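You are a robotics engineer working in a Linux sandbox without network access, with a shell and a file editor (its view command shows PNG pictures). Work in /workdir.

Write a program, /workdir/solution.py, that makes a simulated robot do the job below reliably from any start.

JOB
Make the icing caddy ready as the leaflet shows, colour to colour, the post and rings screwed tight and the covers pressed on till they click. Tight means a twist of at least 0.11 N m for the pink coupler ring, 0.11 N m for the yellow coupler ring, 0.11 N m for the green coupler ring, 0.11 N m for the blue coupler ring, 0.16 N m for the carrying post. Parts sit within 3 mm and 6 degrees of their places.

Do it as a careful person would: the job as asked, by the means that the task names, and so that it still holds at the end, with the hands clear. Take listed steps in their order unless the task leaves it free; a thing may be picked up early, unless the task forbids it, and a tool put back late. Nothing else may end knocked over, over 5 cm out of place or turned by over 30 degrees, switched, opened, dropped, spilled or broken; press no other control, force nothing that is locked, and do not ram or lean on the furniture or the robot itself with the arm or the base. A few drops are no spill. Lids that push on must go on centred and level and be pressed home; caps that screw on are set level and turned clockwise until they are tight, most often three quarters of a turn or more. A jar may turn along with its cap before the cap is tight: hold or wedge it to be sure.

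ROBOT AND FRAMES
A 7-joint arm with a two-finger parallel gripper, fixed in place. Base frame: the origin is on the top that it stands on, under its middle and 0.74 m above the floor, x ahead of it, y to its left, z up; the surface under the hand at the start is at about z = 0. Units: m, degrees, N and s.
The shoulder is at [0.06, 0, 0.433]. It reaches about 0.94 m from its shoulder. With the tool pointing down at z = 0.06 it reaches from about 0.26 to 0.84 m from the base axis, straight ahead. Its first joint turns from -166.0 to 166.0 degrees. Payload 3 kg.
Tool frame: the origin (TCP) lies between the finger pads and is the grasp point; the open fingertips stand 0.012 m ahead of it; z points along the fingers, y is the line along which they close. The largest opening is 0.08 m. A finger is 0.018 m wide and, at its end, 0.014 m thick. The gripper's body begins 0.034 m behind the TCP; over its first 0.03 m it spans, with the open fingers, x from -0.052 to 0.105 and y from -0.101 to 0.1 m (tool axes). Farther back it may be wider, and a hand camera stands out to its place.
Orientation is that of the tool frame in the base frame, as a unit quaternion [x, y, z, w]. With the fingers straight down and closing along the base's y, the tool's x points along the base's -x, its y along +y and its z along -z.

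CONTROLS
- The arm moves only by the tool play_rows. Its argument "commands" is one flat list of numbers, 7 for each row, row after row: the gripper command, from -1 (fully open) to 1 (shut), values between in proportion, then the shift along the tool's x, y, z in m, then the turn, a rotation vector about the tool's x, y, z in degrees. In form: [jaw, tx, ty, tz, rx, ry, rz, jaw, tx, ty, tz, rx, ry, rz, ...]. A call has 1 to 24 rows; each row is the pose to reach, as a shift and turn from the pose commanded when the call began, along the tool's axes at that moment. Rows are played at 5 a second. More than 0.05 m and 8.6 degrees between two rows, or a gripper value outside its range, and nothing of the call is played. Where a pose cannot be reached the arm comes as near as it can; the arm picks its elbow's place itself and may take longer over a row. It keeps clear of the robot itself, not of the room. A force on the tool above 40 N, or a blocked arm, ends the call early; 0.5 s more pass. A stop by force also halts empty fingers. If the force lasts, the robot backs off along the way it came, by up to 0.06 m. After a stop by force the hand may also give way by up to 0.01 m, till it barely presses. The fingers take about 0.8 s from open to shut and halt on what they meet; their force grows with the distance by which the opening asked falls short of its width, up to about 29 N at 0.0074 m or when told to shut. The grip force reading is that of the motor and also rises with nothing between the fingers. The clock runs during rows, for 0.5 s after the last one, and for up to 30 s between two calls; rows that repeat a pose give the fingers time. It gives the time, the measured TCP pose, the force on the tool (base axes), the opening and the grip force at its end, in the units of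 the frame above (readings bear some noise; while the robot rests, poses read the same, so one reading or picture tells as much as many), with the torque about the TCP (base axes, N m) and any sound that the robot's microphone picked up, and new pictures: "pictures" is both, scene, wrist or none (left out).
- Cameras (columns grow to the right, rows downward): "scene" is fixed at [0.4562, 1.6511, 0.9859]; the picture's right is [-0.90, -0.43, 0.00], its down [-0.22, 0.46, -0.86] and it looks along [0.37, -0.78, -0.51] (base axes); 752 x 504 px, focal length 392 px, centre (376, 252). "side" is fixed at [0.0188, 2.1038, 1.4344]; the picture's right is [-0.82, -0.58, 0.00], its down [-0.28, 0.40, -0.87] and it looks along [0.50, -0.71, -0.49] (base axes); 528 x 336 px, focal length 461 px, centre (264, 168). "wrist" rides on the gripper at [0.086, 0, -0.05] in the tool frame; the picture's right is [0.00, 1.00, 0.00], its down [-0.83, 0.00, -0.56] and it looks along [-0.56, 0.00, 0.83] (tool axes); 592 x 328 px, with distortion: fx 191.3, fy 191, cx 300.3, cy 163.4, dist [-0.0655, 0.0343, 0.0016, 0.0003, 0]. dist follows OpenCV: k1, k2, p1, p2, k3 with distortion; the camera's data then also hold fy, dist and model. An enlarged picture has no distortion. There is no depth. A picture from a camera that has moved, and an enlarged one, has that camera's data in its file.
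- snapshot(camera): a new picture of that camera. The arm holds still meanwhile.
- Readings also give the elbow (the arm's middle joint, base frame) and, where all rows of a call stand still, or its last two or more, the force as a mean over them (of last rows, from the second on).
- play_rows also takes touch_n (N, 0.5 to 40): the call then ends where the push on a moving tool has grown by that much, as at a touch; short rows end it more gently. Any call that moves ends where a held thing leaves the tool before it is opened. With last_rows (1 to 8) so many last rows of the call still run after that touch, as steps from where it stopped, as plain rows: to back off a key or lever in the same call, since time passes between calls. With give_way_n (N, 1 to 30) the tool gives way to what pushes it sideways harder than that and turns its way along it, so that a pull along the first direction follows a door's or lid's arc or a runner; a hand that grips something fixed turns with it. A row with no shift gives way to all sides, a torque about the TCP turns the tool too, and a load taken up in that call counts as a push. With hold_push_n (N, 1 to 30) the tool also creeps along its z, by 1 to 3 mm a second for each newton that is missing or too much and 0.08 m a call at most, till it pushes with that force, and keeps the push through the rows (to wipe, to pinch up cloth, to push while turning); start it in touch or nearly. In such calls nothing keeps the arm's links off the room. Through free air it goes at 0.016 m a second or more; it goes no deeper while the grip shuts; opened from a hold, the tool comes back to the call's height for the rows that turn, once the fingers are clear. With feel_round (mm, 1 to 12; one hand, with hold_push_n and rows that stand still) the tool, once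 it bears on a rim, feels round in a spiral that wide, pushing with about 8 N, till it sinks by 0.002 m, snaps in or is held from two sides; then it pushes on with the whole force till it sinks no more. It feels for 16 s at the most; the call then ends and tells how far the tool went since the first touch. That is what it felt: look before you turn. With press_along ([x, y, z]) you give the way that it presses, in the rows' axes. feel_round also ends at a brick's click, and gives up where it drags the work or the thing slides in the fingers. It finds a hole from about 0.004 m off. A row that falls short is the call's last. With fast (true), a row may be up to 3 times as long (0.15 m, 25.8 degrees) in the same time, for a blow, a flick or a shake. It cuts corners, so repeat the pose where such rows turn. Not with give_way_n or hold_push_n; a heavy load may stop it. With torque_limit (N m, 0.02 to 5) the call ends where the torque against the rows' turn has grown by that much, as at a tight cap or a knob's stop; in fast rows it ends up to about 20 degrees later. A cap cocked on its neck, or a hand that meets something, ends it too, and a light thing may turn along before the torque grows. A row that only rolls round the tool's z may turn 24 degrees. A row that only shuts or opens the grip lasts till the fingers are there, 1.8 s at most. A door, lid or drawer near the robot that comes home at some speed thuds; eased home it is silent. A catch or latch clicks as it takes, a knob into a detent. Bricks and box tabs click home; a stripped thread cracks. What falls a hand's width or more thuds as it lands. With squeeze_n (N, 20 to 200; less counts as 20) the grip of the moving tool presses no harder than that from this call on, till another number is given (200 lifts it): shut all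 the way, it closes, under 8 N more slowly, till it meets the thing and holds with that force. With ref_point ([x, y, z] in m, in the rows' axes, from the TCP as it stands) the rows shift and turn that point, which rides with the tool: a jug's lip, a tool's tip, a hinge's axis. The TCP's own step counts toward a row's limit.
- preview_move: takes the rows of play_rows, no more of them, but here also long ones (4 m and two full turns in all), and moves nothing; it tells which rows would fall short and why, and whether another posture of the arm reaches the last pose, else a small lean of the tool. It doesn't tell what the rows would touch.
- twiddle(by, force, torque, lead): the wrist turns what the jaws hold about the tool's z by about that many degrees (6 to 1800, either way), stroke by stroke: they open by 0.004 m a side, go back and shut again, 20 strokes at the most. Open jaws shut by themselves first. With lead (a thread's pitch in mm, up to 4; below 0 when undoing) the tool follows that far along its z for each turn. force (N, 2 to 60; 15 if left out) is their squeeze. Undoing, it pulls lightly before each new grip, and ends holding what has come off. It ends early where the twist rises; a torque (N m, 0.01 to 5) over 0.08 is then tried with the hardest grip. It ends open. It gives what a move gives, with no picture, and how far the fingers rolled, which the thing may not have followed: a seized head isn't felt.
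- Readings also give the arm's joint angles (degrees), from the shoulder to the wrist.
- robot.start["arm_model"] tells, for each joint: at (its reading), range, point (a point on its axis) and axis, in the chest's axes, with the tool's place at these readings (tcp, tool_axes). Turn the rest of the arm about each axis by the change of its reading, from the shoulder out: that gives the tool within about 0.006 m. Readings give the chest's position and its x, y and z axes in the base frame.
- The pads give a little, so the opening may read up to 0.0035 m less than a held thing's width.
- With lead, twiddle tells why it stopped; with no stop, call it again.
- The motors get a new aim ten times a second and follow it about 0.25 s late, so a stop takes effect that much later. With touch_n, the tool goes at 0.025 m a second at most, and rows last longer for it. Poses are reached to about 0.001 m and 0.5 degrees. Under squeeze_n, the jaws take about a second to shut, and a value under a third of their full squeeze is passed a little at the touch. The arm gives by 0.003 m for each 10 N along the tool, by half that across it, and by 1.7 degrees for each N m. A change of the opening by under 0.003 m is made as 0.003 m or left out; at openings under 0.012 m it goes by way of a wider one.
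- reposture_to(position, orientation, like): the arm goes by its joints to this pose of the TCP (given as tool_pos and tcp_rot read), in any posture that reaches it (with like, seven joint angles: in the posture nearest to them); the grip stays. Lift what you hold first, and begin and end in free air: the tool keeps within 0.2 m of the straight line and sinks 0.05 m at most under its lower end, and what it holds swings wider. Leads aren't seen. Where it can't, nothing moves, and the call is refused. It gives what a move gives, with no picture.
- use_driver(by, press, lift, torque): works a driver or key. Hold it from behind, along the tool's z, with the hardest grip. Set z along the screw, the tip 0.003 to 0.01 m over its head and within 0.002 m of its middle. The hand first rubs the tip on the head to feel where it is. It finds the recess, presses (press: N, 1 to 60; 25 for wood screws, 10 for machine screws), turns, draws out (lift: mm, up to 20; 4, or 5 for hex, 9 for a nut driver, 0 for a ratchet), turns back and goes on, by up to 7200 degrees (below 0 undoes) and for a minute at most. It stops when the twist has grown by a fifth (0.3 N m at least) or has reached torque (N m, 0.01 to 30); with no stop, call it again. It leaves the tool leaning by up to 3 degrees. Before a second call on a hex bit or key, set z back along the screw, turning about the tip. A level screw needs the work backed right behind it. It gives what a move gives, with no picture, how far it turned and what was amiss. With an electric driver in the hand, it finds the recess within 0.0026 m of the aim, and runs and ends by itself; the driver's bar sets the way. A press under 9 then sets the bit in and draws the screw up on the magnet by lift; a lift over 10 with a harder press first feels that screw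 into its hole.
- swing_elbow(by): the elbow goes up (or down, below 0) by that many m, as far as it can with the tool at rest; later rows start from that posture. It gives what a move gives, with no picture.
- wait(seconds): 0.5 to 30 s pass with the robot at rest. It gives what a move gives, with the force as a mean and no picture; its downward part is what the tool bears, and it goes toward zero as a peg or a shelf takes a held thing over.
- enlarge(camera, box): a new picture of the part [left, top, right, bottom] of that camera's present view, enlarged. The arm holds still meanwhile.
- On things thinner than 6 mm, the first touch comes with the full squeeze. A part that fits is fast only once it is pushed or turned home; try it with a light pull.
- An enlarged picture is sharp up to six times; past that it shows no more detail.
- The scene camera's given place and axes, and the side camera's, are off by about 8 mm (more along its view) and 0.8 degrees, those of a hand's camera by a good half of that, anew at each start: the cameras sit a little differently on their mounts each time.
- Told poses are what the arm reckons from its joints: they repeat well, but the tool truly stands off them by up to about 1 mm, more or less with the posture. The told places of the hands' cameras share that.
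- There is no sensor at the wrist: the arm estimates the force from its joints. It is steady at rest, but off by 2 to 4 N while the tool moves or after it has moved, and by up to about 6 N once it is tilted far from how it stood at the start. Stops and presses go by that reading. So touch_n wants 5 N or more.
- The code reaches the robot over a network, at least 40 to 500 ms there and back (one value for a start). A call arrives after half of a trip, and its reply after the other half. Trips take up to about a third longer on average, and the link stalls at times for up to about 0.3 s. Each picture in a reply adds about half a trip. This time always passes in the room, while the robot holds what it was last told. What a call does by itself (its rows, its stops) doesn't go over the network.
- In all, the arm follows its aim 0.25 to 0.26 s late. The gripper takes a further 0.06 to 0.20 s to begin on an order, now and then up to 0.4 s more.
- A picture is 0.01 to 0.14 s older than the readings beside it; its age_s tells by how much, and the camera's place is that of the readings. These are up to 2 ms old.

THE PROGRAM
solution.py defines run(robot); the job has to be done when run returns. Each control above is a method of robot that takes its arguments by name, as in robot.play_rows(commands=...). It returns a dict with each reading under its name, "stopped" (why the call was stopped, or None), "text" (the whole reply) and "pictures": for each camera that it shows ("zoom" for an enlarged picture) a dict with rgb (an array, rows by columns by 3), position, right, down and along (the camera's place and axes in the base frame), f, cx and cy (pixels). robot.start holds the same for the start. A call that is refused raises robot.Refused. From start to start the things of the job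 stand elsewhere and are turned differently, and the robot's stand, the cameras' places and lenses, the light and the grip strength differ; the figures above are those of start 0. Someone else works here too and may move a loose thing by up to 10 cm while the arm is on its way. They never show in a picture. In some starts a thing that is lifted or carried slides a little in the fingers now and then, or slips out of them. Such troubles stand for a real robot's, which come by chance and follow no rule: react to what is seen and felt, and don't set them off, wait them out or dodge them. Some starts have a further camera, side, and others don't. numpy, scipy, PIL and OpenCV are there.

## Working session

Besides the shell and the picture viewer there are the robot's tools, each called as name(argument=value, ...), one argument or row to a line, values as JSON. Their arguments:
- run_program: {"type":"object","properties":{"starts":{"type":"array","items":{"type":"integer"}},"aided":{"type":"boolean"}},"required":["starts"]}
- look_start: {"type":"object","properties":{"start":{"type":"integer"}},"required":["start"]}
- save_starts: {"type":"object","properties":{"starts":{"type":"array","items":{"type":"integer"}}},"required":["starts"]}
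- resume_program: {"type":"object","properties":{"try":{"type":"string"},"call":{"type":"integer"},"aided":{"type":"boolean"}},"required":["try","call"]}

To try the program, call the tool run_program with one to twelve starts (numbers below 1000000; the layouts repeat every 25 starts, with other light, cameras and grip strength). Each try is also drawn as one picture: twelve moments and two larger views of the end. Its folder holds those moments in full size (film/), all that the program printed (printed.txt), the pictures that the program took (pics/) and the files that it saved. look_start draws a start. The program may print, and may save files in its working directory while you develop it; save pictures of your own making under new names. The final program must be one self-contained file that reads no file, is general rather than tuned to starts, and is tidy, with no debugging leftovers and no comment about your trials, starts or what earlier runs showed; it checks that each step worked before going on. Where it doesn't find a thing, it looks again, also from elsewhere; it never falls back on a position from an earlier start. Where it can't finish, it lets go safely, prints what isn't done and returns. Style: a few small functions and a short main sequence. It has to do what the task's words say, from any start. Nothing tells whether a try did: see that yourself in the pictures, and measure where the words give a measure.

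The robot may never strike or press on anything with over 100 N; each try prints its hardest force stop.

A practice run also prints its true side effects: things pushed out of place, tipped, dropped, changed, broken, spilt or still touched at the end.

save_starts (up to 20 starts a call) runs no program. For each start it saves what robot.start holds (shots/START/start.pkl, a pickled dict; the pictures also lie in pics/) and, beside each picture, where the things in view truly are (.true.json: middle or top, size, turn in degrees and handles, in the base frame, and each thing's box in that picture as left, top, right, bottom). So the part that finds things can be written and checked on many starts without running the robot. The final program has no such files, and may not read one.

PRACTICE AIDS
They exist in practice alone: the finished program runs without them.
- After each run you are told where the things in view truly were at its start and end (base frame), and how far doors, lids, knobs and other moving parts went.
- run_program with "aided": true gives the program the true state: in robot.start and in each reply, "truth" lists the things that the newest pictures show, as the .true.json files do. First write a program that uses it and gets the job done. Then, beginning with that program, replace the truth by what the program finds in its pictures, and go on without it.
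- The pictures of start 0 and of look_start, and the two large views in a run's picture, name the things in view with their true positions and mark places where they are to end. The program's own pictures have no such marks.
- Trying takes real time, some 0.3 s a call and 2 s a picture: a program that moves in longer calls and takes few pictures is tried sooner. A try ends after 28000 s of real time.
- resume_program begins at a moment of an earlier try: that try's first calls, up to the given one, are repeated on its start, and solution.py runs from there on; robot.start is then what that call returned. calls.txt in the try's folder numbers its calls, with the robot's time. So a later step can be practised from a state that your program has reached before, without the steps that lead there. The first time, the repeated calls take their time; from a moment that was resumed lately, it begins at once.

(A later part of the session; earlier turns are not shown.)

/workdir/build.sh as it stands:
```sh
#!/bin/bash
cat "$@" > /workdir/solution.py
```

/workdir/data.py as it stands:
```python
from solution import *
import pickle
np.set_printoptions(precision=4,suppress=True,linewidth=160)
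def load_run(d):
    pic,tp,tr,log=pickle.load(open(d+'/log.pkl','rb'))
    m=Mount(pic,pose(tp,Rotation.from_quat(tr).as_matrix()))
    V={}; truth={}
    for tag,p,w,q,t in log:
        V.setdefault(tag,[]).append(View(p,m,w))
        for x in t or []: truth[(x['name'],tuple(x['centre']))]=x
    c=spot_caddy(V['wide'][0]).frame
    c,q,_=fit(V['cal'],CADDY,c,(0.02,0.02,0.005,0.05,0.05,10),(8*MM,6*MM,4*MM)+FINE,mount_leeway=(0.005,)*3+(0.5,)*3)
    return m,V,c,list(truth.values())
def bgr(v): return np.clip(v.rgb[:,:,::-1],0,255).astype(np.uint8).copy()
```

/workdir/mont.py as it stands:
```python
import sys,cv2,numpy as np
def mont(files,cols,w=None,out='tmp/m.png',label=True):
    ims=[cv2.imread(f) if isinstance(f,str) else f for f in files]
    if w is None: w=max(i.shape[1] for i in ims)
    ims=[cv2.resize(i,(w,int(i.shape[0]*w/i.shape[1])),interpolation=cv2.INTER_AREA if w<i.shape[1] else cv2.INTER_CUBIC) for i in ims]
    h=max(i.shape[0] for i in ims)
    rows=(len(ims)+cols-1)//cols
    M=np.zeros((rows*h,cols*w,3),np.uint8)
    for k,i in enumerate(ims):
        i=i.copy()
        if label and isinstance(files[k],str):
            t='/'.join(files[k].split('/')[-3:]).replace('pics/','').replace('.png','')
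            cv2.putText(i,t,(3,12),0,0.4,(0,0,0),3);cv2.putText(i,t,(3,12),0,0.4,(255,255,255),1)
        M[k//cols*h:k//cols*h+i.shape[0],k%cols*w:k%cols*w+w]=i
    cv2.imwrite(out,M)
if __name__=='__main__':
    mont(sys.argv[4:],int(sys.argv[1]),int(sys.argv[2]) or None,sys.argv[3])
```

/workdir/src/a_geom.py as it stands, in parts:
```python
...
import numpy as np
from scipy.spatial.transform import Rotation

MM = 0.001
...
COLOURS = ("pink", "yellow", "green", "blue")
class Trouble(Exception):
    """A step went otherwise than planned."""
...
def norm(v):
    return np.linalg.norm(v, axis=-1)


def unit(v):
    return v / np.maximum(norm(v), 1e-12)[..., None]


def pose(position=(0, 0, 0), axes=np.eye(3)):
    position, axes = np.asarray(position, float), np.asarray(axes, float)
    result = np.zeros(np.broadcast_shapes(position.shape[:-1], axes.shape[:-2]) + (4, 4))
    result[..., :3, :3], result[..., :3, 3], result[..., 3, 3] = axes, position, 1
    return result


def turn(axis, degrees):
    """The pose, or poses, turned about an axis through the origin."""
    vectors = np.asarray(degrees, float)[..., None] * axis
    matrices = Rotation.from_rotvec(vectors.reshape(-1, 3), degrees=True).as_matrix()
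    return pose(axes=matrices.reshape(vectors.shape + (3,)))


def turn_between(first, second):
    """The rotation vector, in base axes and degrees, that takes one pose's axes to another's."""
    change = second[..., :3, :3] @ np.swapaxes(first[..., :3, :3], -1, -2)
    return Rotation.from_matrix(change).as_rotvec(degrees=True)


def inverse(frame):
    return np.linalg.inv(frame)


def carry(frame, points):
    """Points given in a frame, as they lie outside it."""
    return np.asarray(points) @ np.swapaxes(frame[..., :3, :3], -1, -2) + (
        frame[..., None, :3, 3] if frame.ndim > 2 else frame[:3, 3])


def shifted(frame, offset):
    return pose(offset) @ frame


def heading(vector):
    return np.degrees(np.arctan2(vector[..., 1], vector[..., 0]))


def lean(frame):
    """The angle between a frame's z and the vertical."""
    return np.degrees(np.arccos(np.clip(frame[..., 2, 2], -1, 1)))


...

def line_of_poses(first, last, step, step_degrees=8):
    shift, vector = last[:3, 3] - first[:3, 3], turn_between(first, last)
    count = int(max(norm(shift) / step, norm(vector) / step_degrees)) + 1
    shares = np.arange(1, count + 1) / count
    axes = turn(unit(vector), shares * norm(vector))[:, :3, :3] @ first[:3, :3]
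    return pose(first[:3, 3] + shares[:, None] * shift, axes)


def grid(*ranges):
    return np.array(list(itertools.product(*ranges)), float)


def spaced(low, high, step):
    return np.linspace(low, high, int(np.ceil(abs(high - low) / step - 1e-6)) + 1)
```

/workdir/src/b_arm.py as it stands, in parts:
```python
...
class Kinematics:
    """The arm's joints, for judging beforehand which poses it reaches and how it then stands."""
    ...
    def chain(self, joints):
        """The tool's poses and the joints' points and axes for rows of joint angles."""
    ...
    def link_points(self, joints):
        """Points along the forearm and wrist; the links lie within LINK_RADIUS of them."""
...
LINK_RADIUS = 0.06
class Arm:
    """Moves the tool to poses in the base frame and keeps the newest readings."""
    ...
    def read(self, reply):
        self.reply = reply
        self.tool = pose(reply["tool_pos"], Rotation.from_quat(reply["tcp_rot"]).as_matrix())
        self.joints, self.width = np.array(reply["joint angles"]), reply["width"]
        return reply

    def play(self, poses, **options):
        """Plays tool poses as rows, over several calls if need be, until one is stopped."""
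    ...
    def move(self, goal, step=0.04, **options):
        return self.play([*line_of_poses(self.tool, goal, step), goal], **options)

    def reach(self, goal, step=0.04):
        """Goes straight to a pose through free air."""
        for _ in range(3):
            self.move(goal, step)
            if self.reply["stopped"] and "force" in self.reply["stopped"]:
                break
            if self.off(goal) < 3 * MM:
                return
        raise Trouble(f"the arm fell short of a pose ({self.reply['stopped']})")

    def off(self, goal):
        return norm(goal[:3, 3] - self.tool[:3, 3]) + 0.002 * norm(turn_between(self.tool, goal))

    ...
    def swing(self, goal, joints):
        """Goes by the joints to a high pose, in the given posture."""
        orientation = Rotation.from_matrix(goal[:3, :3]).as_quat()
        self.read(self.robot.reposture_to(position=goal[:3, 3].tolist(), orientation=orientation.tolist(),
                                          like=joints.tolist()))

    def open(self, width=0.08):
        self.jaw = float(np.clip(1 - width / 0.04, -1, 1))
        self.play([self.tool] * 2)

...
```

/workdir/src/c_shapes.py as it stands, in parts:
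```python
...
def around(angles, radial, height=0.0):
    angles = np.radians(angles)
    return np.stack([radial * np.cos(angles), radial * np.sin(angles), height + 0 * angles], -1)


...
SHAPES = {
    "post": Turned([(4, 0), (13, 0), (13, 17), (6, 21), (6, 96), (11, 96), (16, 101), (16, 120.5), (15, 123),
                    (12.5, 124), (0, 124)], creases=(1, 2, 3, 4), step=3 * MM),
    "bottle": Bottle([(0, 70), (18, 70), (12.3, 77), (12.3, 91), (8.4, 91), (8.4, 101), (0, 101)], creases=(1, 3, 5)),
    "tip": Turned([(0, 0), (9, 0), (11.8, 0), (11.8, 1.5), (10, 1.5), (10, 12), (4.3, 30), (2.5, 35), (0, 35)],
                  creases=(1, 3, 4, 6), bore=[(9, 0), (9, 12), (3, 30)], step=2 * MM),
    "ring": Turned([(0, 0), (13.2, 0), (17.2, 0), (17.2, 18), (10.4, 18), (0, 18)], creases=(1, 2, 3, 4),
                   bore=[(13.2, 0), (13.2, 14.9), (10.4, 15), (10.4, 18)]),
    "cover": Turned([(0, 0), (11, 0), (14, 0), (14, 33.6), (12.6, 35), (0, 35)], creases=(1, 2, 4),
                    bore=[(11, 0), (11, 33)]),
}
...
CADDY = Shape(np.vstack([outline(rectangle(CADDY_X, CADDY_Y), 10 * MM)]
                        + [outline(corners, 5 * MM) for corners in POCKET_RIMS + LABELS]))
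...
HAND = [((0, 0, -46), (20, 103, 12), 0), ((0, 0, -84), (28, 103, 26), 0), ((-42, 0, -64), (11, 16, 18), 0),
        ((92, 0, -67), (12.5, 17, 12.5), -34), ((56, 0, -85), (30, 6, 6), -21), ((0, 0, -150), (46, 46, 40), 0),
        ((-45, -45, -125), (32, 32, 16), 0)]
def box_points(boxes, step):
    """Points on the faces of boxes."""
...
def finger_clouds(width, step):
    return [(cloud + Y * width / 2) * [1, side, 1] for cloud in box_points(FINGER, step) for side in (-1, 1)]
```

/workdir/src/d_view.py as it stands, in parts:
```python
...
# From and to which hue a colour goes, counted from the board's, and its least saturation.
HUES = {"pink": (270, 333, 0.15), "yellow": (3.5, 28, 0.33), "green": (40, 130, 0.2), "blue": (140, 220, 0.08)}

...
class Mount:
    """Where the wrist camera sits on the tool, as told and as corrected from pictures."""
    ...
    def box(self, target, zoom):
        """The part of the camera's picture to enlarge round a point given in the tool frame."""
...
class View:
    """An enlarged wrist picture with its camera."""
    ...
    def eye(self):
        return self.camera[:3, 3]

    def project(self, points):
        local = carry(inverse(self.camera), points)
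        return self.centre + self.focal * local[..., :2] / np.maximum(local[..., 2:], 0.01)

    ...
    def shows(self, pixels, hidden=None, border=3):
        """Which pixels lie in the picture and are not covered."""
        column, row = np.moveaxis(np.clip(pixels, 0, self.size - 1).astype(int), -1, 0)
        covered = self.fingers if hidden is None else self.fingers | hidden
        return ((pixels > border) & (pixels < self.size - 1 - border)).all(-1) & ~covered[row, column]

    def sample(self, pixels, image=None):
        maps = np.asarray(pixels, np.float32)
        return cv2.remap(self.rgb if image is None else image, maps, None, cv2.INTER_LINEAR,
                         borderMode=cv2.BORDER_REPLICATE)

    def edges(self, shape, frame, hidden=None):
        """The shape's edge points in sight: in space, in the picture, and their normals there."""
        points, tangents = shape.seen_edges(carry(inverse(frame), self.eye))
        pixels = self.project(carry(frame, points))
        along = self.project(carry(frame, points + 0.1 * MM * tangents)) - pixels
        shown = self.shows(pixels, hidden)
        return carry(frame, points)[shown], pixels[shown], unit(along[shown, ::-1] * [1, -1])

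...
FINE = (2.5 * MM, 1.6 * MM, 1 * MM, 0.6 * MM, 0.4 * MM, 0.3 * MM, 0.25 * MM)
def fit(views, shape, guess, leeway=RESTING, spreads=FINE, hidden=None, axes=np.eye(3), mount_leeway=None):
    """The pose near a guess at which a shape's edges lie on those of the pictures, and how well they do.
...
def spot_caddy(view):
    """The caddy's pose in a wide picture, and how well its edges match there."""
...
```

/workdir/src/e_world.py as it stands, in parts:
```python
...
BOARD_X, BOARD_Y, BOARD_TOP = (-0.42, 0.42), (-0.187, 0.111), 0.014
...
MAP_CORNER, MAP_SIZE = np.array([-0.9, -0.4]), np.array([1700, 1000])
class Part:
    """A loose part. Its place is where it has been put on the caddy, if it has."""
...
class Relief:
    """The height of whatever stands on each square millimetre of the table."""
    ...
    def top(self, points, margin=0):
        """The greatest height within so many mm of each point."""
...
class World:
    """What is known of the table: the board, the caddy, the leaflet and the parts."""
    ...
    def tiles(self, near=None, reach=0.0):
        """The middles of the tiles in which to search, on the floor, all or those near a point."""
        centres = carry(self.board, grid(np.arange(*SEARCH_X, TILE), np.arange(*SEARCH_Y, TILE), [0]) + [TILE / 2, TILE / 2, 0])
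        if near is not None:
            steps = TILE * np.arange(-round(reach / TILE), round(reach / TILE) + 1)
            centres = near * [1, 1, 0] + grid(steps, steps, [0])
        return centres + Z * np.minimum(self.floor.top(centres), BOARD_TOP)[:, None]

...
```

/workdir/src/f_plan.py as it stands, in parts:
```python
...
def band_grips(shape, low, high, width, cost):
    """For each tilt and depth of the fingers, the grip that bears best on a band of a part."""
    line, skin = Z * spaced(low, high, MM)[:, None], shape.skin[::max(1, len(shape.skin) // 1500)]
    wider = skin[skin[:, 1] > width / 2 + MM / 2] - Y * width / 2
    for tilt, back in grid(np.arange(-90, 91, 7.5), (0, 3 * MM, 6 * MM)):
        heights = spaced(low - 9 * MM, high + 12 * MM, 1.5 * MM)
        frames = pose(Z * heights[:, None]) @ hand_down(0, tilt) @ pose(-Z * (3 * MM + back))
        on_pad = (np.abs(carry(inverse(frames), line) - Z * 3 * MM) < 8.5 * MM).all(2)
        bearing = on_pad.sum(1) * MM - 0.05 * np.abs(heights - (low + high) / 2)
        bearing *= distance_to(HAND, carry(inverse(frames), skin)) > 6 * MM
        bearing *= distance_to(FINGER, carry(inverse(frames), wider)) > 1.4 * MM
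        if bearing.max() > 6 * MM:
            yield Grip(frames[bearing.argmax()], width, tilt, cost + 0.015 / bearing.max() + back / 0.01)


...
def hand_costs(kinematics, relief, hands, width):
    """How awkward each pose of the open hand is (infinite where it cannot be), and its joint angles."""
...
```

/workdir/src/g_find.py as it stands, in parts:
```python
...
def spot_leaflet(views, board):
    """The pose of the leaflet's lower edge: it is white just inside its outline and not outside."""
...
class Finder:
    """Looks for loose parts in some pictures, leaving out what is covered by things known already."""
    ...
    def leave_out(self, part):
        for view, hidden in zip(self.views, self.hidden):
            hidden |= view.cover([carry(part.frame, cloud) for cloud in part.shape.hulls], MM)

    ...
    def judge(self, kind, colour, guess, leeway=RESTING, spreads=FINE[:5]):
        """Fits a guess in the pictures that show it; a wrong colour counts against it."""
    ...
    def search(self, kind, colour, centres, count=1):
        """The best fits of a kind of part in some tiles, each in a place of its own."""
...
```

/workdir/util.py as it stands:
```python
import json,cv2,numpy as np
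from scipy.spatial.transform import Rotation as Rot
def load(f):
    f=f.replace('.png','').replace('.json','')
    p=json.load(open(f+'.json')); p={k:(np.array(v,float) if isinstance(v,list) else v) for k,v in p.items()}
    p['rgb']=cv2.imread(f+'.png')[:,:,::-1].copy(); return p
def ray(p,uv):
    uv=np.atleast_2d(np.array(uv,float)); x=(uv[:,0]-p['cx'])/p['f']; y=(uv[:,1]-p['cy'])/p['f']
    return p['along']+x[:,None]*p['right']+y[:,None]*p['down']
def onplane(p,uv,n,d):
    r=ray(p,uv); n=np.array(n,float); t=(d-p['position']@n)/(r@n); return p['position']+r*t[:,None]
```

View /workdir/tmp/m.png

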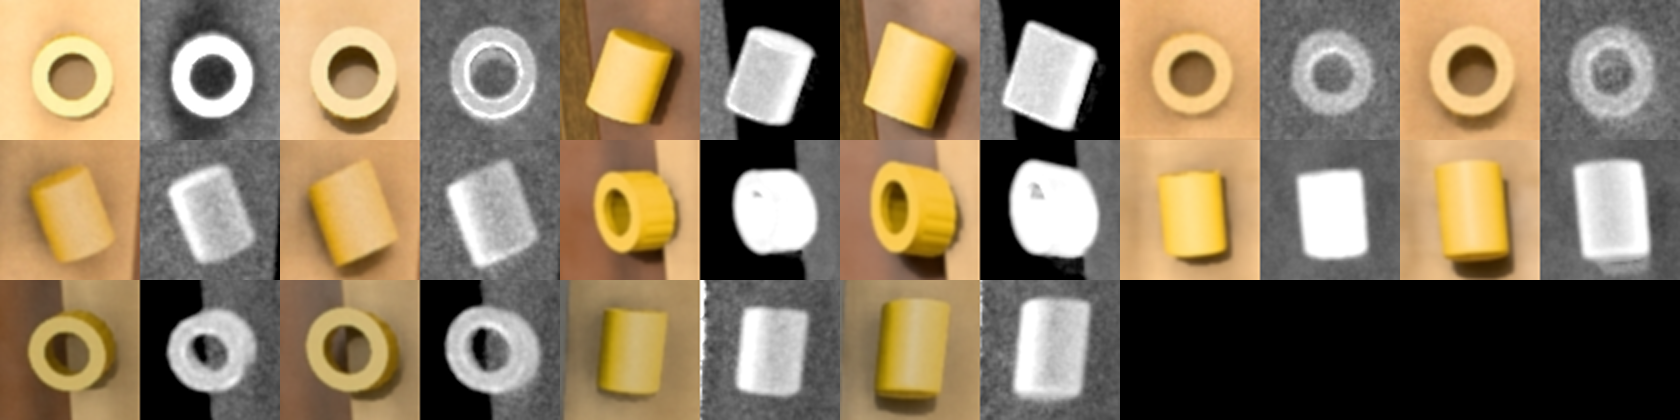

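```bash
cd /workdir && sed -i 's/"yellow": (3.5, 28, 0.33)/"yellow": (3.2, 30, 0.18)/' src/d_view.py && ./build.sh src/[a-g]_*.py && cat > t3.py <<'E'
from data import *
from util import load
from mont import mont
m,V,c,t=load_run('runs/006_start0')
def view(n):
    p=load(f'runs/005_start0/pics/{n:03d}_zoom'); return View(p,m,0.08)
def draw(v,shape,fr,k=1.5):
    im=cv2.resize(bgr(v),None,fx=k,fy=k,interpolation=cv2.INTER_CUBIC)
    for f in fr:
        _,px,_=v.edges(shape,f)
        for u in px: cv2.circle(im,(int(((u[0]+.5)*k-.5)*16),int(((u[1]+.5)*k-.5)*16)),18,(255,0,0),-1,shift=4)
    return im
W=World(c,pose([0,0,0]),31.2)
ims=[]
for n,kind,col,near in ((47,'bottle','green',(0.728,0.049)),(54,'post',None,(0.715,0.187)),(63,'tip',None,(0.568,0.435)),(66,'cover','pink',(0.471,0.529)),(74,'ring','yellow',(0.24,0.551)),(77,'ring','blue',(0.147,0.44))):
    F=Finder(V['survey'],W,[])
    g=F.search(kind,col,W.tiles(np.array([*near,0])))[0]
    v=view(n)
    f=fit([v],SHAPES[kind],g.frame,spreads=(4*MM,)+FINE)
    print(n,kind,g.quality,f.quality,(f.frame-g.frame)[:3,3]*1e3)
    ims.append(draw(v,SHAPES[kind],[f.frame]))
mont(ims,2,None,'tmp/m.png')
E
python3 t3.py
```

```text
47 bottle 0.4960475174860587 0.5102936815765039 [-0.8286  0.074  -0.0077]
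54 post 0.6820169273957668 0.6416732023027336 [ 0.6181 -0.0097 -0.0006]
63 tip 0.7296885906858089 0.6871958590980084 [-0.4187 -0.3664  0.0027]
66 cover 0.7024712747539187 0.5560619109754307 [-0.4748 -0.5217  0.0007]
74 ring 0.8404946832938539 0.6881255121352476 [-0.4199 -1.2455  0.0046]
77 ring 0.7373181057962586 0.7008963631721025 [ 0.1147 -1.3886  0.0019]
```

View /workdir/tmp/m.png

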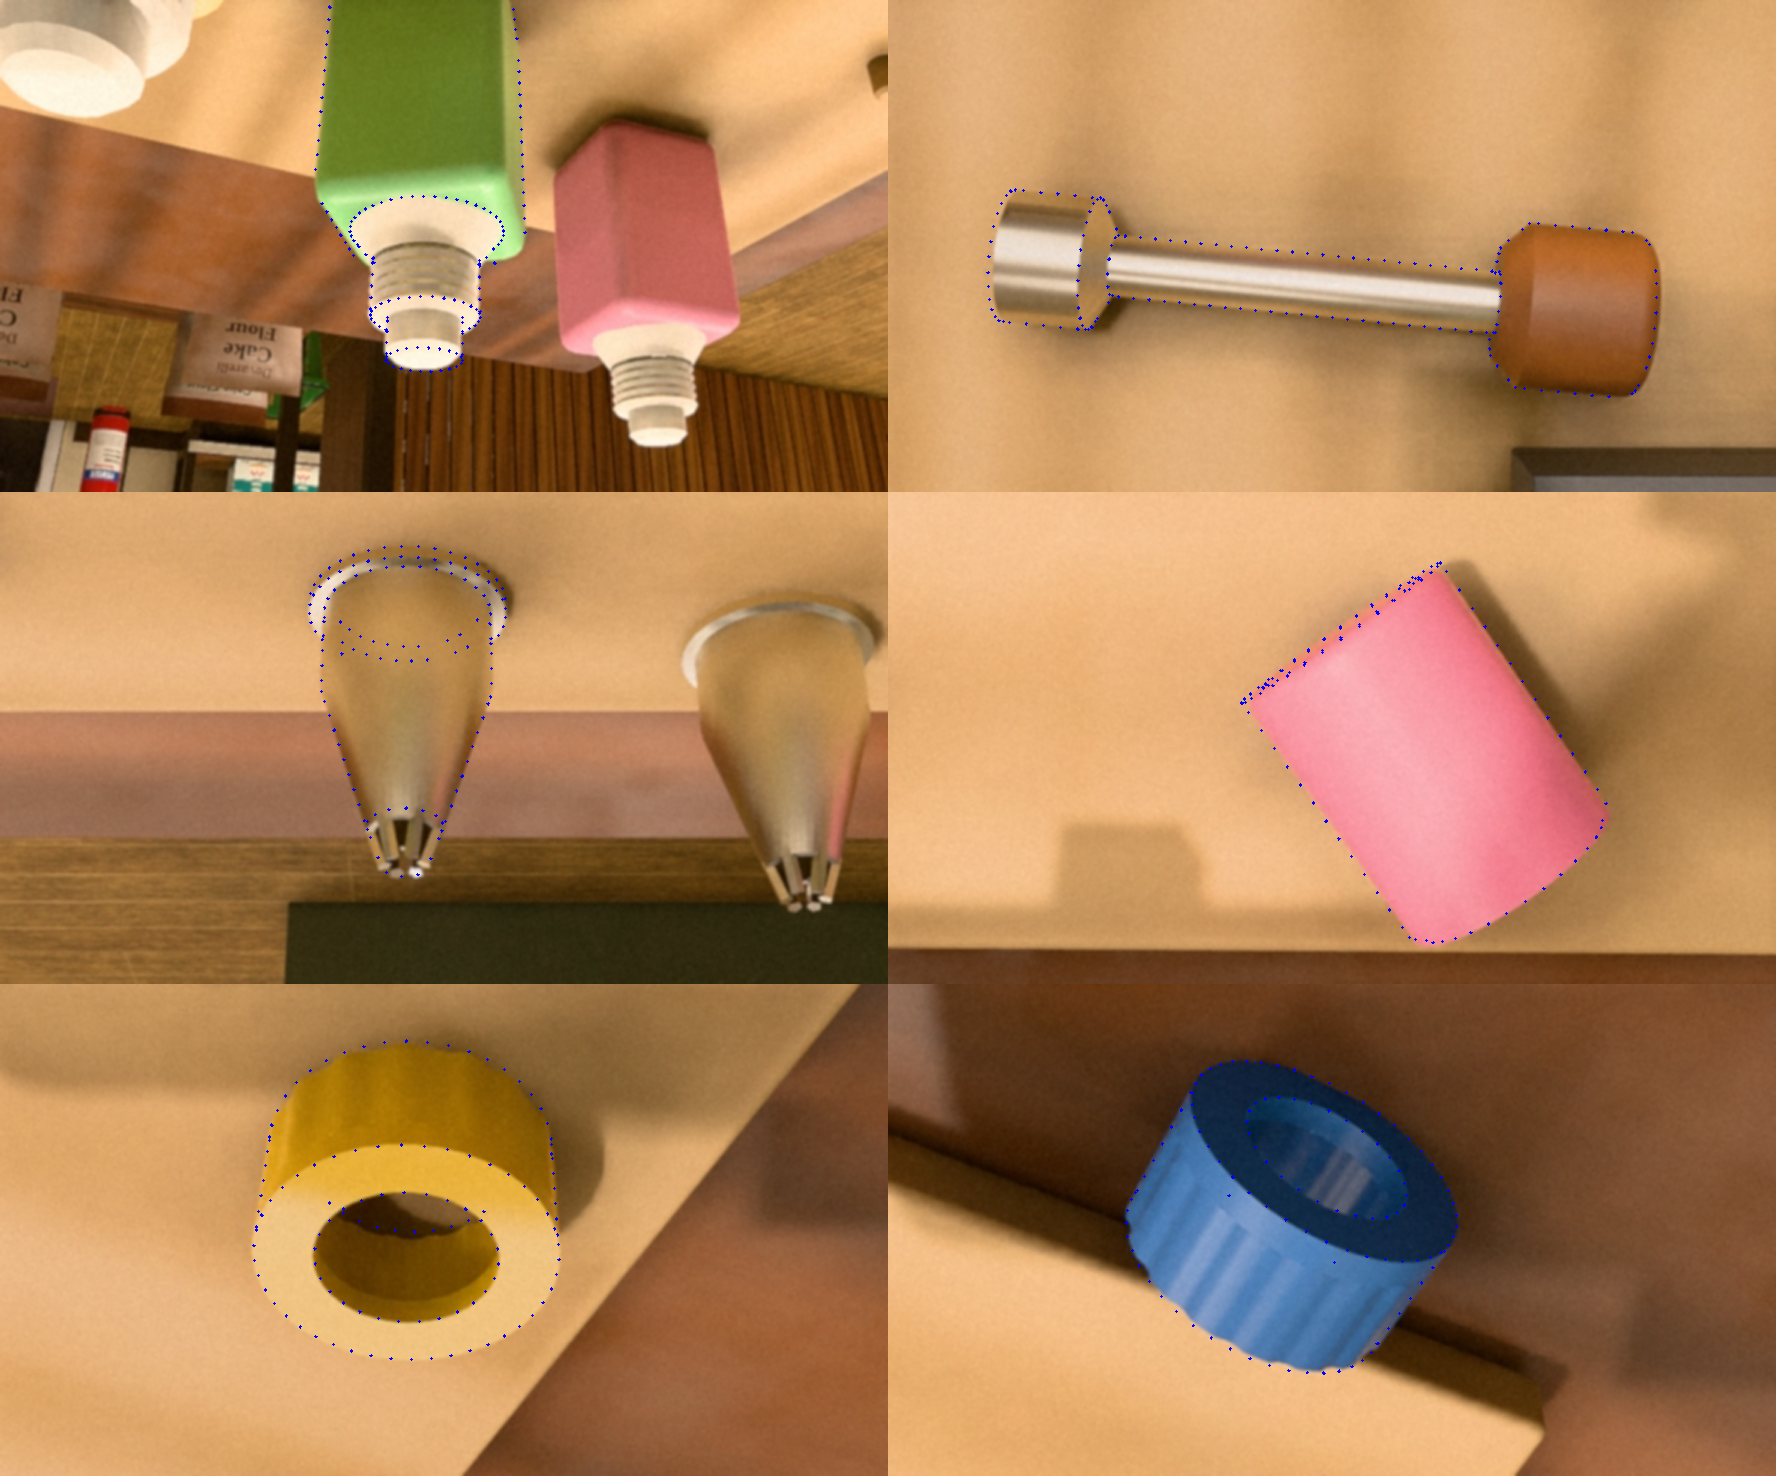

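```bash
cd /workdir
python3 - <<'E'
s=open('/workdir/src/c_shapes.py').read()
s=s.replace("creases=(1, 3, 4, 6), bore=[(9, 0), (9, 12), (3, 30)], step=2 * MM)","creases=(1, 3, 4, 6), step=2 * MM)")
s=s.replace("""(14, 33.6), (12.6, 35), (0, 35)], creases=(1, 2, 4),
                    bore=[(11, 0), (11, 33)]),""","""(14, 34), (13, 35), (0, 35)], creases=(1, 2, 4)),""")
open('/workdir/src/c_shapes.py','w').write(s)
s=open('/workdir/src/f_plan.py').read()
s=s.replace("len(shape.skin) // 1500","len(shape.skin) // 700").replace("np.arange(-90, 91, 7.5)","np.arange(-120, 121, 7.5)")
open('/workdir/src/f_plan.py','w').write(s)
s=open('/workdir/src/b_arm.py').read()
s=s.replace("return self.play([*line_of_poses(self.tool, goal, step), goal], **options)","return self.play([*line_of_poses(self.tool, goal, step), goal, goal], **options)")
open('/workdir/src/b_arm.py','w').write(s)
s=open('/workdir/src/a_geom.py').read()
s=s.replace("step_degrees=8","step_degrees=7.5")
open('/workdir/src/a_geom.py','w').write(s)
E
cat > src/h_cell.py <<'E'


# ---------------------------------------------------------------- going about and looking

WANTED = ([("bottle", colour) for colour in COLOURS] + [("post", None)]
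          + [(kind, colour) for kind in ("ring", "cover") for colour in COLOURS] + [("tip", None)] * 4)
TOOL_CLOUD = np.vstack(box_points(HAND, 20 * MM) + finger_clouds(0.08, 0.02) + finger_clouds(0, 0.02))
ALL_ROUND = np.arange(0, 360, 15)


def even_rows(poses):
    """Poses along a dense way, about as far apart as rows may be."""
    steps = np.maximum(norm(np.diff(poses[:, :3, 3], axis=0)) / 0.03, norm(turn_between(poses[:-1], poses[1:])) / 5.5)
    kept = np.flatnonzero(np.diff(np.floor(np.append(0, np.cumsum(steps)))))
    stops = poses[np.unique([0, *kept + 1, len(poses) - 1])]
    return [row for first, last in zip(stops, stops[1:]) for row in line_of_poses(first, last, 0.043)]


class Cell:
    """The robot at its table: it finds its bearings, travels without touching and looks at things."""

    def __init__(self, robot):
        self.robot, self.arm = robot, Arm(robot)
        self.mount = Mount(robot.start["pictures"]["wrist"], self.arm.tool)
        self.world = self.held = self.grip = None

    def heights_needed(self, way, poses):
        """How high the tool has to be at each pose of a way to pass over everything."""
        if self.world is None:
            return np.full(len(poses), 0.4)
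        relief, cloud = self.world.relief(without=self.held), TOOL_CLOUD
        if self.held:
            cloud = np.vstack([cloud, carry(self.grip, self.held.shape.skin[::20])])
        points, links = carry(poses, cloud), self.arm.kinematics.link_points(way)
        tops = np.maximum(relief.top(points, 15) + 0.025, 0 if self.held else 0.13)
        lacks = np.hstack([tops - points[..., 2], relief.top(links, 45) + LINK_RADIUS + 0.02 - links[..., 2]])
        return poses[:, 2, 3] + lacks.max(1)

    def travel(self, goal, joints):
        """Rises, crosses over as the joints would take it, and comes straight down to a pose."""
        arm = self.arm
        way = np.linspace(arm.joints, joints, 3 + int(np.abs(joints - arm.joints).max()))
        poses, shares = arm.kinematics.chain(way)[0], np.linspace(0, 1, len(way))[:, None]
        poses[:, :3, 3] += (1 - shares) * (arm.tool - poses[0])[:3, 3] + shares * (goal - poses[-1])[:3, 3]
        heights = np.maximum(poses[:, 2, 3], ndimage.maximum_filter1d(self.heights_needed(way, poses), 15))
        poses[:, 2, 3] = np.minimum(np.maximum.accumulate(heights), np.maximum.accumulate(heights[::-1])[::-1])
        arm.play([*line_of_poses(arm.tool, poses[0], 0.04), *even_rows(poses), poses[-1]])
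        arm.check_free()
        if arm.off(poses[-1]) > 0.02:
            arm.swing(poses[-1], joints)
        arm.reach(goal)

    def picture(self, target, size):
        """An enlarged picture that takes in so large a thing at a point."""
        local = carry(inverse(self.arm.tool), target)
        zoom = np.clip(1.7 * norm(local - self.mount.told[:3, 3]) / size, 1, 5)
        reply = self.robot.enlarge(camera="wrist", box=self.mount.box(local, zoom))
        return View(reply["pictures"]["zoom"], self.mount, self.arm.width)

    def look(self, target, directions, distance, size, rolls=ALL_ROUND, across=X):
        """A picture of a point from the first of some directions that suits the arm, or None."""
        options = grid(range(len(directions)), rolls, (12, 22, 32))
        back = unit(np.array(directions, float))[options[:, 0].astype(int)]
        right = unit(np.cross(across, back))
        eyes = pose(target + distance * back, np.stack([np.cross(right, -back), right, -back], -1))
        hands = eyes @ turn(Z, options[:, 1]) @ turn(Y, options[:, 2]) @ pose(-self.mount.told[:3, 3])
        relief = self.world.relief() if self.world else Relief(np.eye(4), np.zeros(MAP_SIZE[::-1], np.float32))
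        costs, joints = hand_costs(self.arm.kinematics, relief, hands, 0.07)
        costs += options[:, 0] + np.abs(joints - self.arm.joints).sum(1) / 150 + np.abs(options[:, 2] - 22) / 30
        if not np.isfinite(costs.min()):
            return None
        self.travel(hands[costs.argmin()], joints[costs.argmin()])
        return self.picture(target, size)

    def look_down(self, target, distance=0.42, size=0.28, **how):
        """A picture from above, or from nearer the robot where the arm cannot get there."""
        inward = -unit(target * [1, 1, 0])
        return self.look(target, [Z + slant * inward for slant in (0, 0.15, 0.3, 0.5, 0.8)], distance, size, **how)

    def find_bearings(self):
        """Finds the caddy and the leaflet, and corrects the camera's mount on the way."""
        ahead, views = heading(self.arm.tool[:3, 3]), []
        for bearing in ahead + np.array([0, -45, 45, -90, 90]):
            target = around(bearing, 0.55)
            wide = self.look_down(target, 0.6, 1.1, rolls=(-20, 0, 20), across=-unit(target))
            caddy, quality, _ = spot_caddy(wide)
            if quality > 0.6:
                break
        else:
            raise Trouble("the caddy was not found")
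        for roll, x, y in ((90, 0, 0), (90, 0, -0.5), (0, -0.4, -0.1), (180, 0.4, -0.1), (270, 0, -0.4), (90, 0, 0.35)):
            views.append(self.look(caddy[:3, 3], [caddy[:3, :3] @ (x, y, 1)], 0.4, 0.28,
                                   rolls=roll + np.arange(-30, 31, 15), across=caddy[:3, 0]))
        views = [view for view in views if view]
        caddy = fit(views, CADDY, caddy, (0.02, 0.02, 0.005, 0.05, 0.05, 10), (8 * MM, 6 * MM, 4 * MM) + FINE,
                    mount_leeway=(0.005,) * 3 + (0.5,) * 3).frame
        board = shifted(caddy, -Z * caddy[2, 3])
        wood = views[0].project(carry(board, grid(spaced(-0.2, 0.2, 0.01), (-0.1, -0.08, 0.07), [BOARD_TOP])))
        hue = np.median(views[0].sample(wood[None], views[0].hsv)[..., 0])
        self.world = World(caddy, spot_leaflet([wide] + views, board).frame, hue)

    def missing(self):
        return list((collections.Counter(WANTED)
                     - collections.Counter((part.kind, part.colour) for part in self.world.parts)).elements())

    def take_stock(self, views):
        """Brings the list of loose parts up to date from pictures taken from above."""
        world, views = self.world, [view for view in views if view]
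        finder = Finder(views, world, [part for part in world.parts if part.place is not None])
        for part in [part for part in world.parts if part.place is None]:
            if any(view.shows(view.project(part.middle), border=40) for view in views):
                found = finder.judge(part.kind, part.colour, part.frame)
                if found.quality < 0.5:
                    world.parts.remove(part)
                    continue
                part.frame = found.frame
            finder.leave_out(part)
        for (kind, colour), count in collections.Counter(self.missing()).items():
            for found in finder.search(kind, colour, world.tiles(), count):
                dbg("found", kind, colour, found.quality, found.evidence, found.frame[:3, 3], lean(found.frame))  #D
                if found.quality > 0.35:
                    world.parts.append(Part(kind, colour, found.frame))
                    finder.leave_out(world.parts[-1])

    def survey(self, side=1):
        """Looks over the whole table in a zigzag."""
        board, xs = self.world.board, np.arange(0.47, -0.55, -0.11)
        targets = carry(board, [(x, 0.01 + side * 0.05 * (-1) ** index, BOARD_TOP) for index, x in enumerate(xs)])
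        self.take_stock([self.look_down(target, rolls=(0, 180), across=board[:3, 0]) for target in targets])
E
python3 - <<'E'
s=open('/workdir/src/a_geom.py').read()
s=s.replace("from scipy.spatial","from scipy import ndimage\nfrom scipy.spatial")
open('/workdir/src/a_geom.py','w').write(s)
s=open('/workdir/src/b_arm.py').read()
s=s.replace('''            self.move(goal, step)
            if self.reply["stopped"] and "force" in self.reply["stopped"]:
                break
            if self.off''','''            self.move(goal, step)
            self.check_free()
            if self.off''')
s=s.replace('''    def off(self, goal):''','''    def check_free(self):
        if self.reply["stopped"] and "reach" not in self.reply["stopped"]:
            raise Trouble(f"the arm was stopped on its way ({self.reply['stopped']})")

    def off(self, goal):''')
open('/workdir/src/b_arm.py','w').write(s)
E
cat > dev.py <<'E'


# ---- development helpers
import pickle, time, base64, zlib
np.set_printoptions(precision=4, suppress=True, linewidth=200)
_T0 = time.time()
def dbg(*a):
    with open('log.txt', 'a') as f:
        print('%6.0f' % (time.time() - _T0), *['%.4g' % x if isinstance(x, (float, np.floating)) else x for x in a], file=f)
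class Logged:
    def __init__(self, robot):
        self._r, self.start, self.Refused, self.n = robot, robot.start, robot.Refused, 0
    def __getattr__(self, name):
        def call(**k):
            self.n += 1
            short = {a: b for a, b in k.items() if a not in ('commands', 'position', 'orientation', 'like', 'box', 'camera')}
            if 'commands' in k:
                c = np.array(k['commands']).reshape(-1, 7); short = f"{len(c)}r j{c[-1,0]:.2f} {(c[-1,1:4]*1e3).round(1)} {c[-1,4:].round(1)} {short or ''}"
            try: r = getattr(self._r, name)(**k)
            except self.Refused as e:
                dbg(f'#{self.n}', name, short, 'REFUSED', e); raise
            if name == 'enlarge': dbg(f'#{self.n} pic'); return r
            extra = [l for l in r['text'].split('\n') if not l.split(':')[0].strip() in ('clock','tool_pos','tcp_rot','ft_force','ft_torque','width','finger_force','joint angles','elbow','chest position','chest axes',"joints allow a turn about the tool's z of")]
            dbg(f'#{self.n}', name[:4], short, '-> t%.1f' % r['clock'], (np.array(r['tool_pos'])*1e3).round(1), 'F', r['ft_force'], 'T', r['ft_torque'], 'w%.1f' % (r['width']*1e3), 'q', np.round(r['joint angles']).astype(int), ' | '.join(extra))
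            return r
        return call
def save_state(cell, name, **more):
    w = cell.world
    st = dict(kin=cell.arm.kinematics.__dict__, mount=cell.mount.__dict__, jaw=cell.arm.jaw, caddy=w.caddy, board=w.board, leaflet=w.leaflet, hue=w.hue, n=cell.robot.n,
              parts=[{k: v for k, v in p.__dict__.items() if k != 'shape'} for p in w.parts], held=w.parts.index(cell.held) if cell.held else None, grip=cell.grip, more=more)
    pickle.dump(st, open(f'state_{cell.robot.n:04d}_{name}.pkl', 'wb')); dbg('STATE', name, cell.robot.n)
def load_state(cls, robot, st):
    cell = cls.__new__(cls); cell.robot = robot
    arm = cell.arm = Arm.__new__(Arm); arm.robot = robot; arm.kinematics = Kinematics.__new__(Kinematics); arm.kinematics.__dict__ = st['kin']; arm.jaw = st['jaw']
    if robot is not None: arm.read(robot.start); robot.n = st['n']
    cell.mount = Mount.__new__(Mount); cell.mount.__dict__ = st['mount']
    w = cell.world = World(st.get('board', st['caddy']), st['leaflet'], st['hue']); w.caddy = st['caddy']
    for d in st['parts']:
        p = Part(d['kind'], d['colour'], d['frame']); p.__dict__.update(d); w.parts.append(p)
    cell.held = None if st['held'] is None else w.parts[st['held']]; cell.grip = st['grip']
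    return cell
STATE = None
E
cat > exp4.py <<'E'

def run(robot):
    robot = Logged(robot)
    cell = Cell(robot)
    cell.find_bearings()
    dbg('caddy', cell.world.caddy[:3, 3], 'mount', cell.mount.correction[:3, 3], turn_between(np.eye(4), cell.mount.correction))
    cell.survey()
    cell.arm.play([cell.arm.tool])
    dbg('missing', cell.missing())
    save_state(cell, 'survey')
E
./build.sh src/[a-h]_*.py dev.py exp4.py && python3 - <<'E'
from data import *
s=pickle.load(open('shots/0/start.pkl','rb'))
class R: start=s
c=Cell(R)
class A(Exception):pass
def tr(goal,j): print(goal,j); raise A
c.travel=tr
try: c.find_bearings()
except A: pass
E
```

```text
[[-0.7706 -0.6159 -0.1638  0.3491]
 [-0.6025  0.7878 -0.1281  0.5116]
 [ 0.2079  0.     -0.9781  0.534 ]
 [ 0.      0.      0.      1.    ]] [58.9828 12.6234  0.0075 85.0562  4.2732 93.537  20.812 ]
```

```bash
cd /workdir && python3 - <<'E'
s=open('/workdir/src/h_cell.py').read()
s=s.replace("((90, 0, 0), (90, 0, -0.5), (0, -0.4, -0.1), (180, 0.4, -0.1), (270, 0, -0.4), (90, 0, 0.35))","((270, 0, 0), (270, 0, -0.5), (270, 0, 0.35), (180, -0.4, -0.1), (90, 0, -0.4), (0, 0.4, -0.1))")
open('/workdir/src/h_cell.py','w').write(s)
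E
./build.sh src/[a-h]_*.py dev.py exp4.py
```

```text
(no output)
```

run_program(
  starts=[0],
)

```text
start 0: the program ran to its end; ended at 126 s after 52 calls; force stops 0; side effects: none; picture: runs/007_start0/film.png
truly, at the start (base frame, m): pink icing bottle middle [0.823, 0.088, 0.065], turned -41.0 degrees; star piping tip middle [0.568, 0.435, 0.032], turned 21.0 degrees; yellow icing bottle middle [0.621, 0.047, 0.065], turned 122.0 degrees; star piping tip middle [0.6, 0.378, 0.032], turned -112.0 degrees; green icing bottle middle [0.728, 0.049, 0.065], turned -98.0 degrees; star piping tip middle [0.859, 0.221, 0.008], turned -45.0 degrees; blue icing bottle middle [0.55, 0.098, 0.065], turned -13.0 degrees; star piping tip middle [0.542, 0.474, 0.032], turned -160.0 degrees; pink coupler ring middle [0.439, 0.204, 0.023], turned 44.0 degrees; pink tip cover middle [0.471, 0.529, 0.028], turned -119.0 degrees; yellow coupler ring middle [0.24, 0.551, 0.023], turned -15.0 degrees; yellow tip cover middle [0.328, 0.337, 0.028], turned -72.0 degrees; green coupler ring middle [0.392, 0.646, 0.023], turned 88.0 degrees; green tip cover middle [0.392, 0.26, 0.028], turned -100.0 degrees; blue coupler ring middle [0.147, 0.44, 0.017], turned -48.0 degrees; blue tip cover middle [0.255, 0.428, 0.028], turned -89.0 degrees
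truly, at the end (base frame, m): pink icing bottle middle [0.823, 0.088, 0.065], turned -41.0 degrees; star piping tip middle [0.568, 0.435, 0.032], turned 21.0 degrees; yellow icing bottle middle [0.621, 0.047, 0.065], turned 122.0 degrees; star piping tip middle [0.6, 0.378, 0.032], turned -112.0 degrees; green icing bottle middle [0.728, 0.049, 0.065], turned -98.0 degrees; star piping tip middle [0.859, 0.221, 0.008], turned -45.0 degrees; blue icing bottle middle [0.55, 0.098, 0.065], turned -13.0 degrees; star piping tip middle [0.542, 0.474, 0.032], turned -160.0 degrees; pink coupler ring middle [0.439, 0.204, 0.023], turned 44.0 degrees; pink tip cover middle [0.471, 0.529, 0.028], turned -119.0 degrees; yellow coupler ring middle [0.24, 0.551, 0.023], turned -15.0 degrees; yellow tip cover middle [0.328, 0.337, 0.028], turned -72.0 degrees; green coupler ring middle [0.392, 0.646, 0.023], turned 88.0 degrees; green tip cover middle [0.392, 0.26, 0.028], turned -100.0 degrees; blue coupler ring middle [0.147, 0.44, 0.017], turned -48.0 degrees; blue tip cover middle [0.255, 0.428, 0.028], turned -89.0 degrees
```

```bash
cd /workdir && ls runs/007_start0 && cut -c1-220 runs/007_start0/log.txt | sed 's/ F \[.*\] T \[[^]]*\]//' | grep -v pic | awk 'NR<=14 || /found|missing|STATE|caddy/'; grep -c . runs/007_start0/log.txt; grep -v "^ *[0-9]* #[0-9]* \(play\|pic\)" runs/007_start0/log.txt | grep "#"; tail -5 runs/007_start0/calls.txt
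```

```text
calls.txt
film
film.png
log.txt
pics
printed.txt
solution.py
state_0052_survey.pkl
     3 #1 play 14r j-1.00 [ -53.4   38.  -269.2] [  4.   11.6 -37.9]  -> t3.6 [349.1 511.3 533.7] w79.9 q [55 13  4 85  4 93 21] 
     4 #2 play 3r j-1.00 [-0.1  0.2 -0.3] [0.1 0.1 0. ]  -> t5.0 [349.4 511.7 534.5] w79.9 q [55 13  4 85  4 93 21] mean force: [3.38, 0.55, 0.42]
    12 #4 play 14r j-1.00 [ -55.8 -311.7  125.2] [-6.7 10.  22.2]  -> t11.1 [563.4 283.2 400.2] w79.9 q [ 37  21 -11  93   8  89  10] 
    13 #5 play 3r j-1.00 [-12.9   0.9  29.2] [-0.3 -0.3 -0.2]  -> t12.5 [564.  284.5 368.2] w79.9 q [ 37  22 -10  96   8  84   9] mean force: [-0.11, -0.15, -1.46]
    17 #7 play 7r j-1.00 [102.  -39.5   6.7] [ -1.1 -17.8 -16.5]  -> t15.3 [480.1 221.2 400.5] w79.9 q [ 36  -8 -10 132   4  60  -6] 
    18 #8 play 3r j-1.00 [-2.  -2.5 30.8] [-0.2 -0.1  0.2]  -> t16.7 [480.9 221.7 369.7] w79.9 q [ 36  -6 -10 134   4  55  -6] mean force: [1.64, 0.6, -0.92]
    24 #10 play 24r j-1.00 [-74.8 -27.6 -37.3] [   6.1    2.7 -118.2]  -> t22.8 [561.6 234.3 399.8] w79.9 q [  35    3  -11  120    1   58 -125] 
    25 #11 play 3r j-1.00 [ 1.2 -0.5 32.7] [-0.1  0.2  0. ]  -> t24.1 [562.9 233.8 367.2] w79.9 q [  35    5  -10  122    1   53 -125] mean force: [2.36, 1.27, -1.61]
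    29 #13 play 14r j-1.00 [-66.9 -67.  -32.9] [ -4.4   3.9 -62.1]  -> t28.2 [540.7 326.6 400.3] w79.9 q [  38    7   -2  114   -6   58 -172] 
    31 #14 play 3r j-1.00 [-1.1 -2.7 33.2] [-0.   0.   0.1]  -> t29.6 [540.2 325.4 366.8] w79.9 q [  43    9   -8  117   -5   54 -172] mean force: [2.02, 0.47, -0.08]
    36 #16 play 24r j-1.00 [-20.3 -15.7 -35.2] [ -2.3  -4.3 127. ]  -> t35.7 [512.5 331.  400.1] w79.9 q [ 46   5  -9 116  -2  61 -46] 
    40 #17 play 24r j-1.00 [-1.6 29.1 -0.1] [ -1.6   4.7 128.9]  -> t41.3 [483.7 336.2 399.7] w79.9 q [ 48   4 -10 118   0  64  84] 
    41 #18 play 1r j-1.00 [-0.4 -0.4 -0.3] [ 0.1 -0.  -0.4]  -> t42.3 [484.2 335.  400.3] w79.9 q [ 48   4 -10 118   0  64  83] 
    42 #19 play 3r j-1.00 [ 0.7  3.4 33.8] [0.2 0.1 0.2]  -> t43.6 [482.9 335.9 366.3] w79.9 q [ 48   6  -9 120   1  60  83] mean force: [1.14, -0.26, -1.87]
    44 caddy [0.5053 0.2719 0.0469] mount [0.0046 0.0015 0.0007] [-0.0003 -0.1538 -0.122 ]
    94 found bottle pink 0.4754 49.87 [0.8234 0.0875 0.014 ] 0.009741
    97 found bottle yellow 0.6703 96.78 [0.621  0.0469 0.014 ] 0.01165
    98 found bottle green 0.6219 40.61 [0.7277 0.0492 0.014 ] 0.002275
   100 found bottle blue 0.6443 85.5 [0.5504 0.098  0.014 ] 0.0112
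   120 found post None 0.631 65.61 [0.7635 0.2264 0.027 ] 88.3
   121 found ring pink 0.7852 86.27 [0.4396 0.205  0.014 ] 0.0009384
   123 found ring yellow 0.7817 84.37 [0.2399 0.5511 0.014 ] 0.0005721
   125 found ring green 0.8186 88.33 [0.3926 0.6456 0.014 ] 0.003502
   126 found ring blue 0.7272 101.1 [0.1536 0.4468 0.0172] 90
   127 found cover pink 0.7002 64.85 [0.4684 0.5115 0.028 ] 90
   128 found cover yellow 0.7271 61.82 [0.3437 0.3314 0.028 ] 90
   129 found cover green 0.7936 75.57 [0.3946 0.2432 0.028 ] 90
   130 found cover blue 0.7559 67.98 [0.2631 0.4136 0.028 ] 90
   138 found tip None 0.797 93.69 [0.6002 0.3778 0.014 ] 0.001362
   138 found tip None 0.7536 83.09 [0.5682 0.4348 0.014 ] 0.0005038
   138 found tip None 0.7297 39.24 [0.542  0.4737 0.014 ] 0.0001939
   138 found tip None 0.6568 28.51 [0.8507 0.2064 0.0131] 107
   158 missing []
   158 STATE survey 52
72
48 90.3 s play_rows
49 93.2 s play_rows
50 94.6 s play_rows
51 94.9 s enlarge
52 126.0 s play_rows
```

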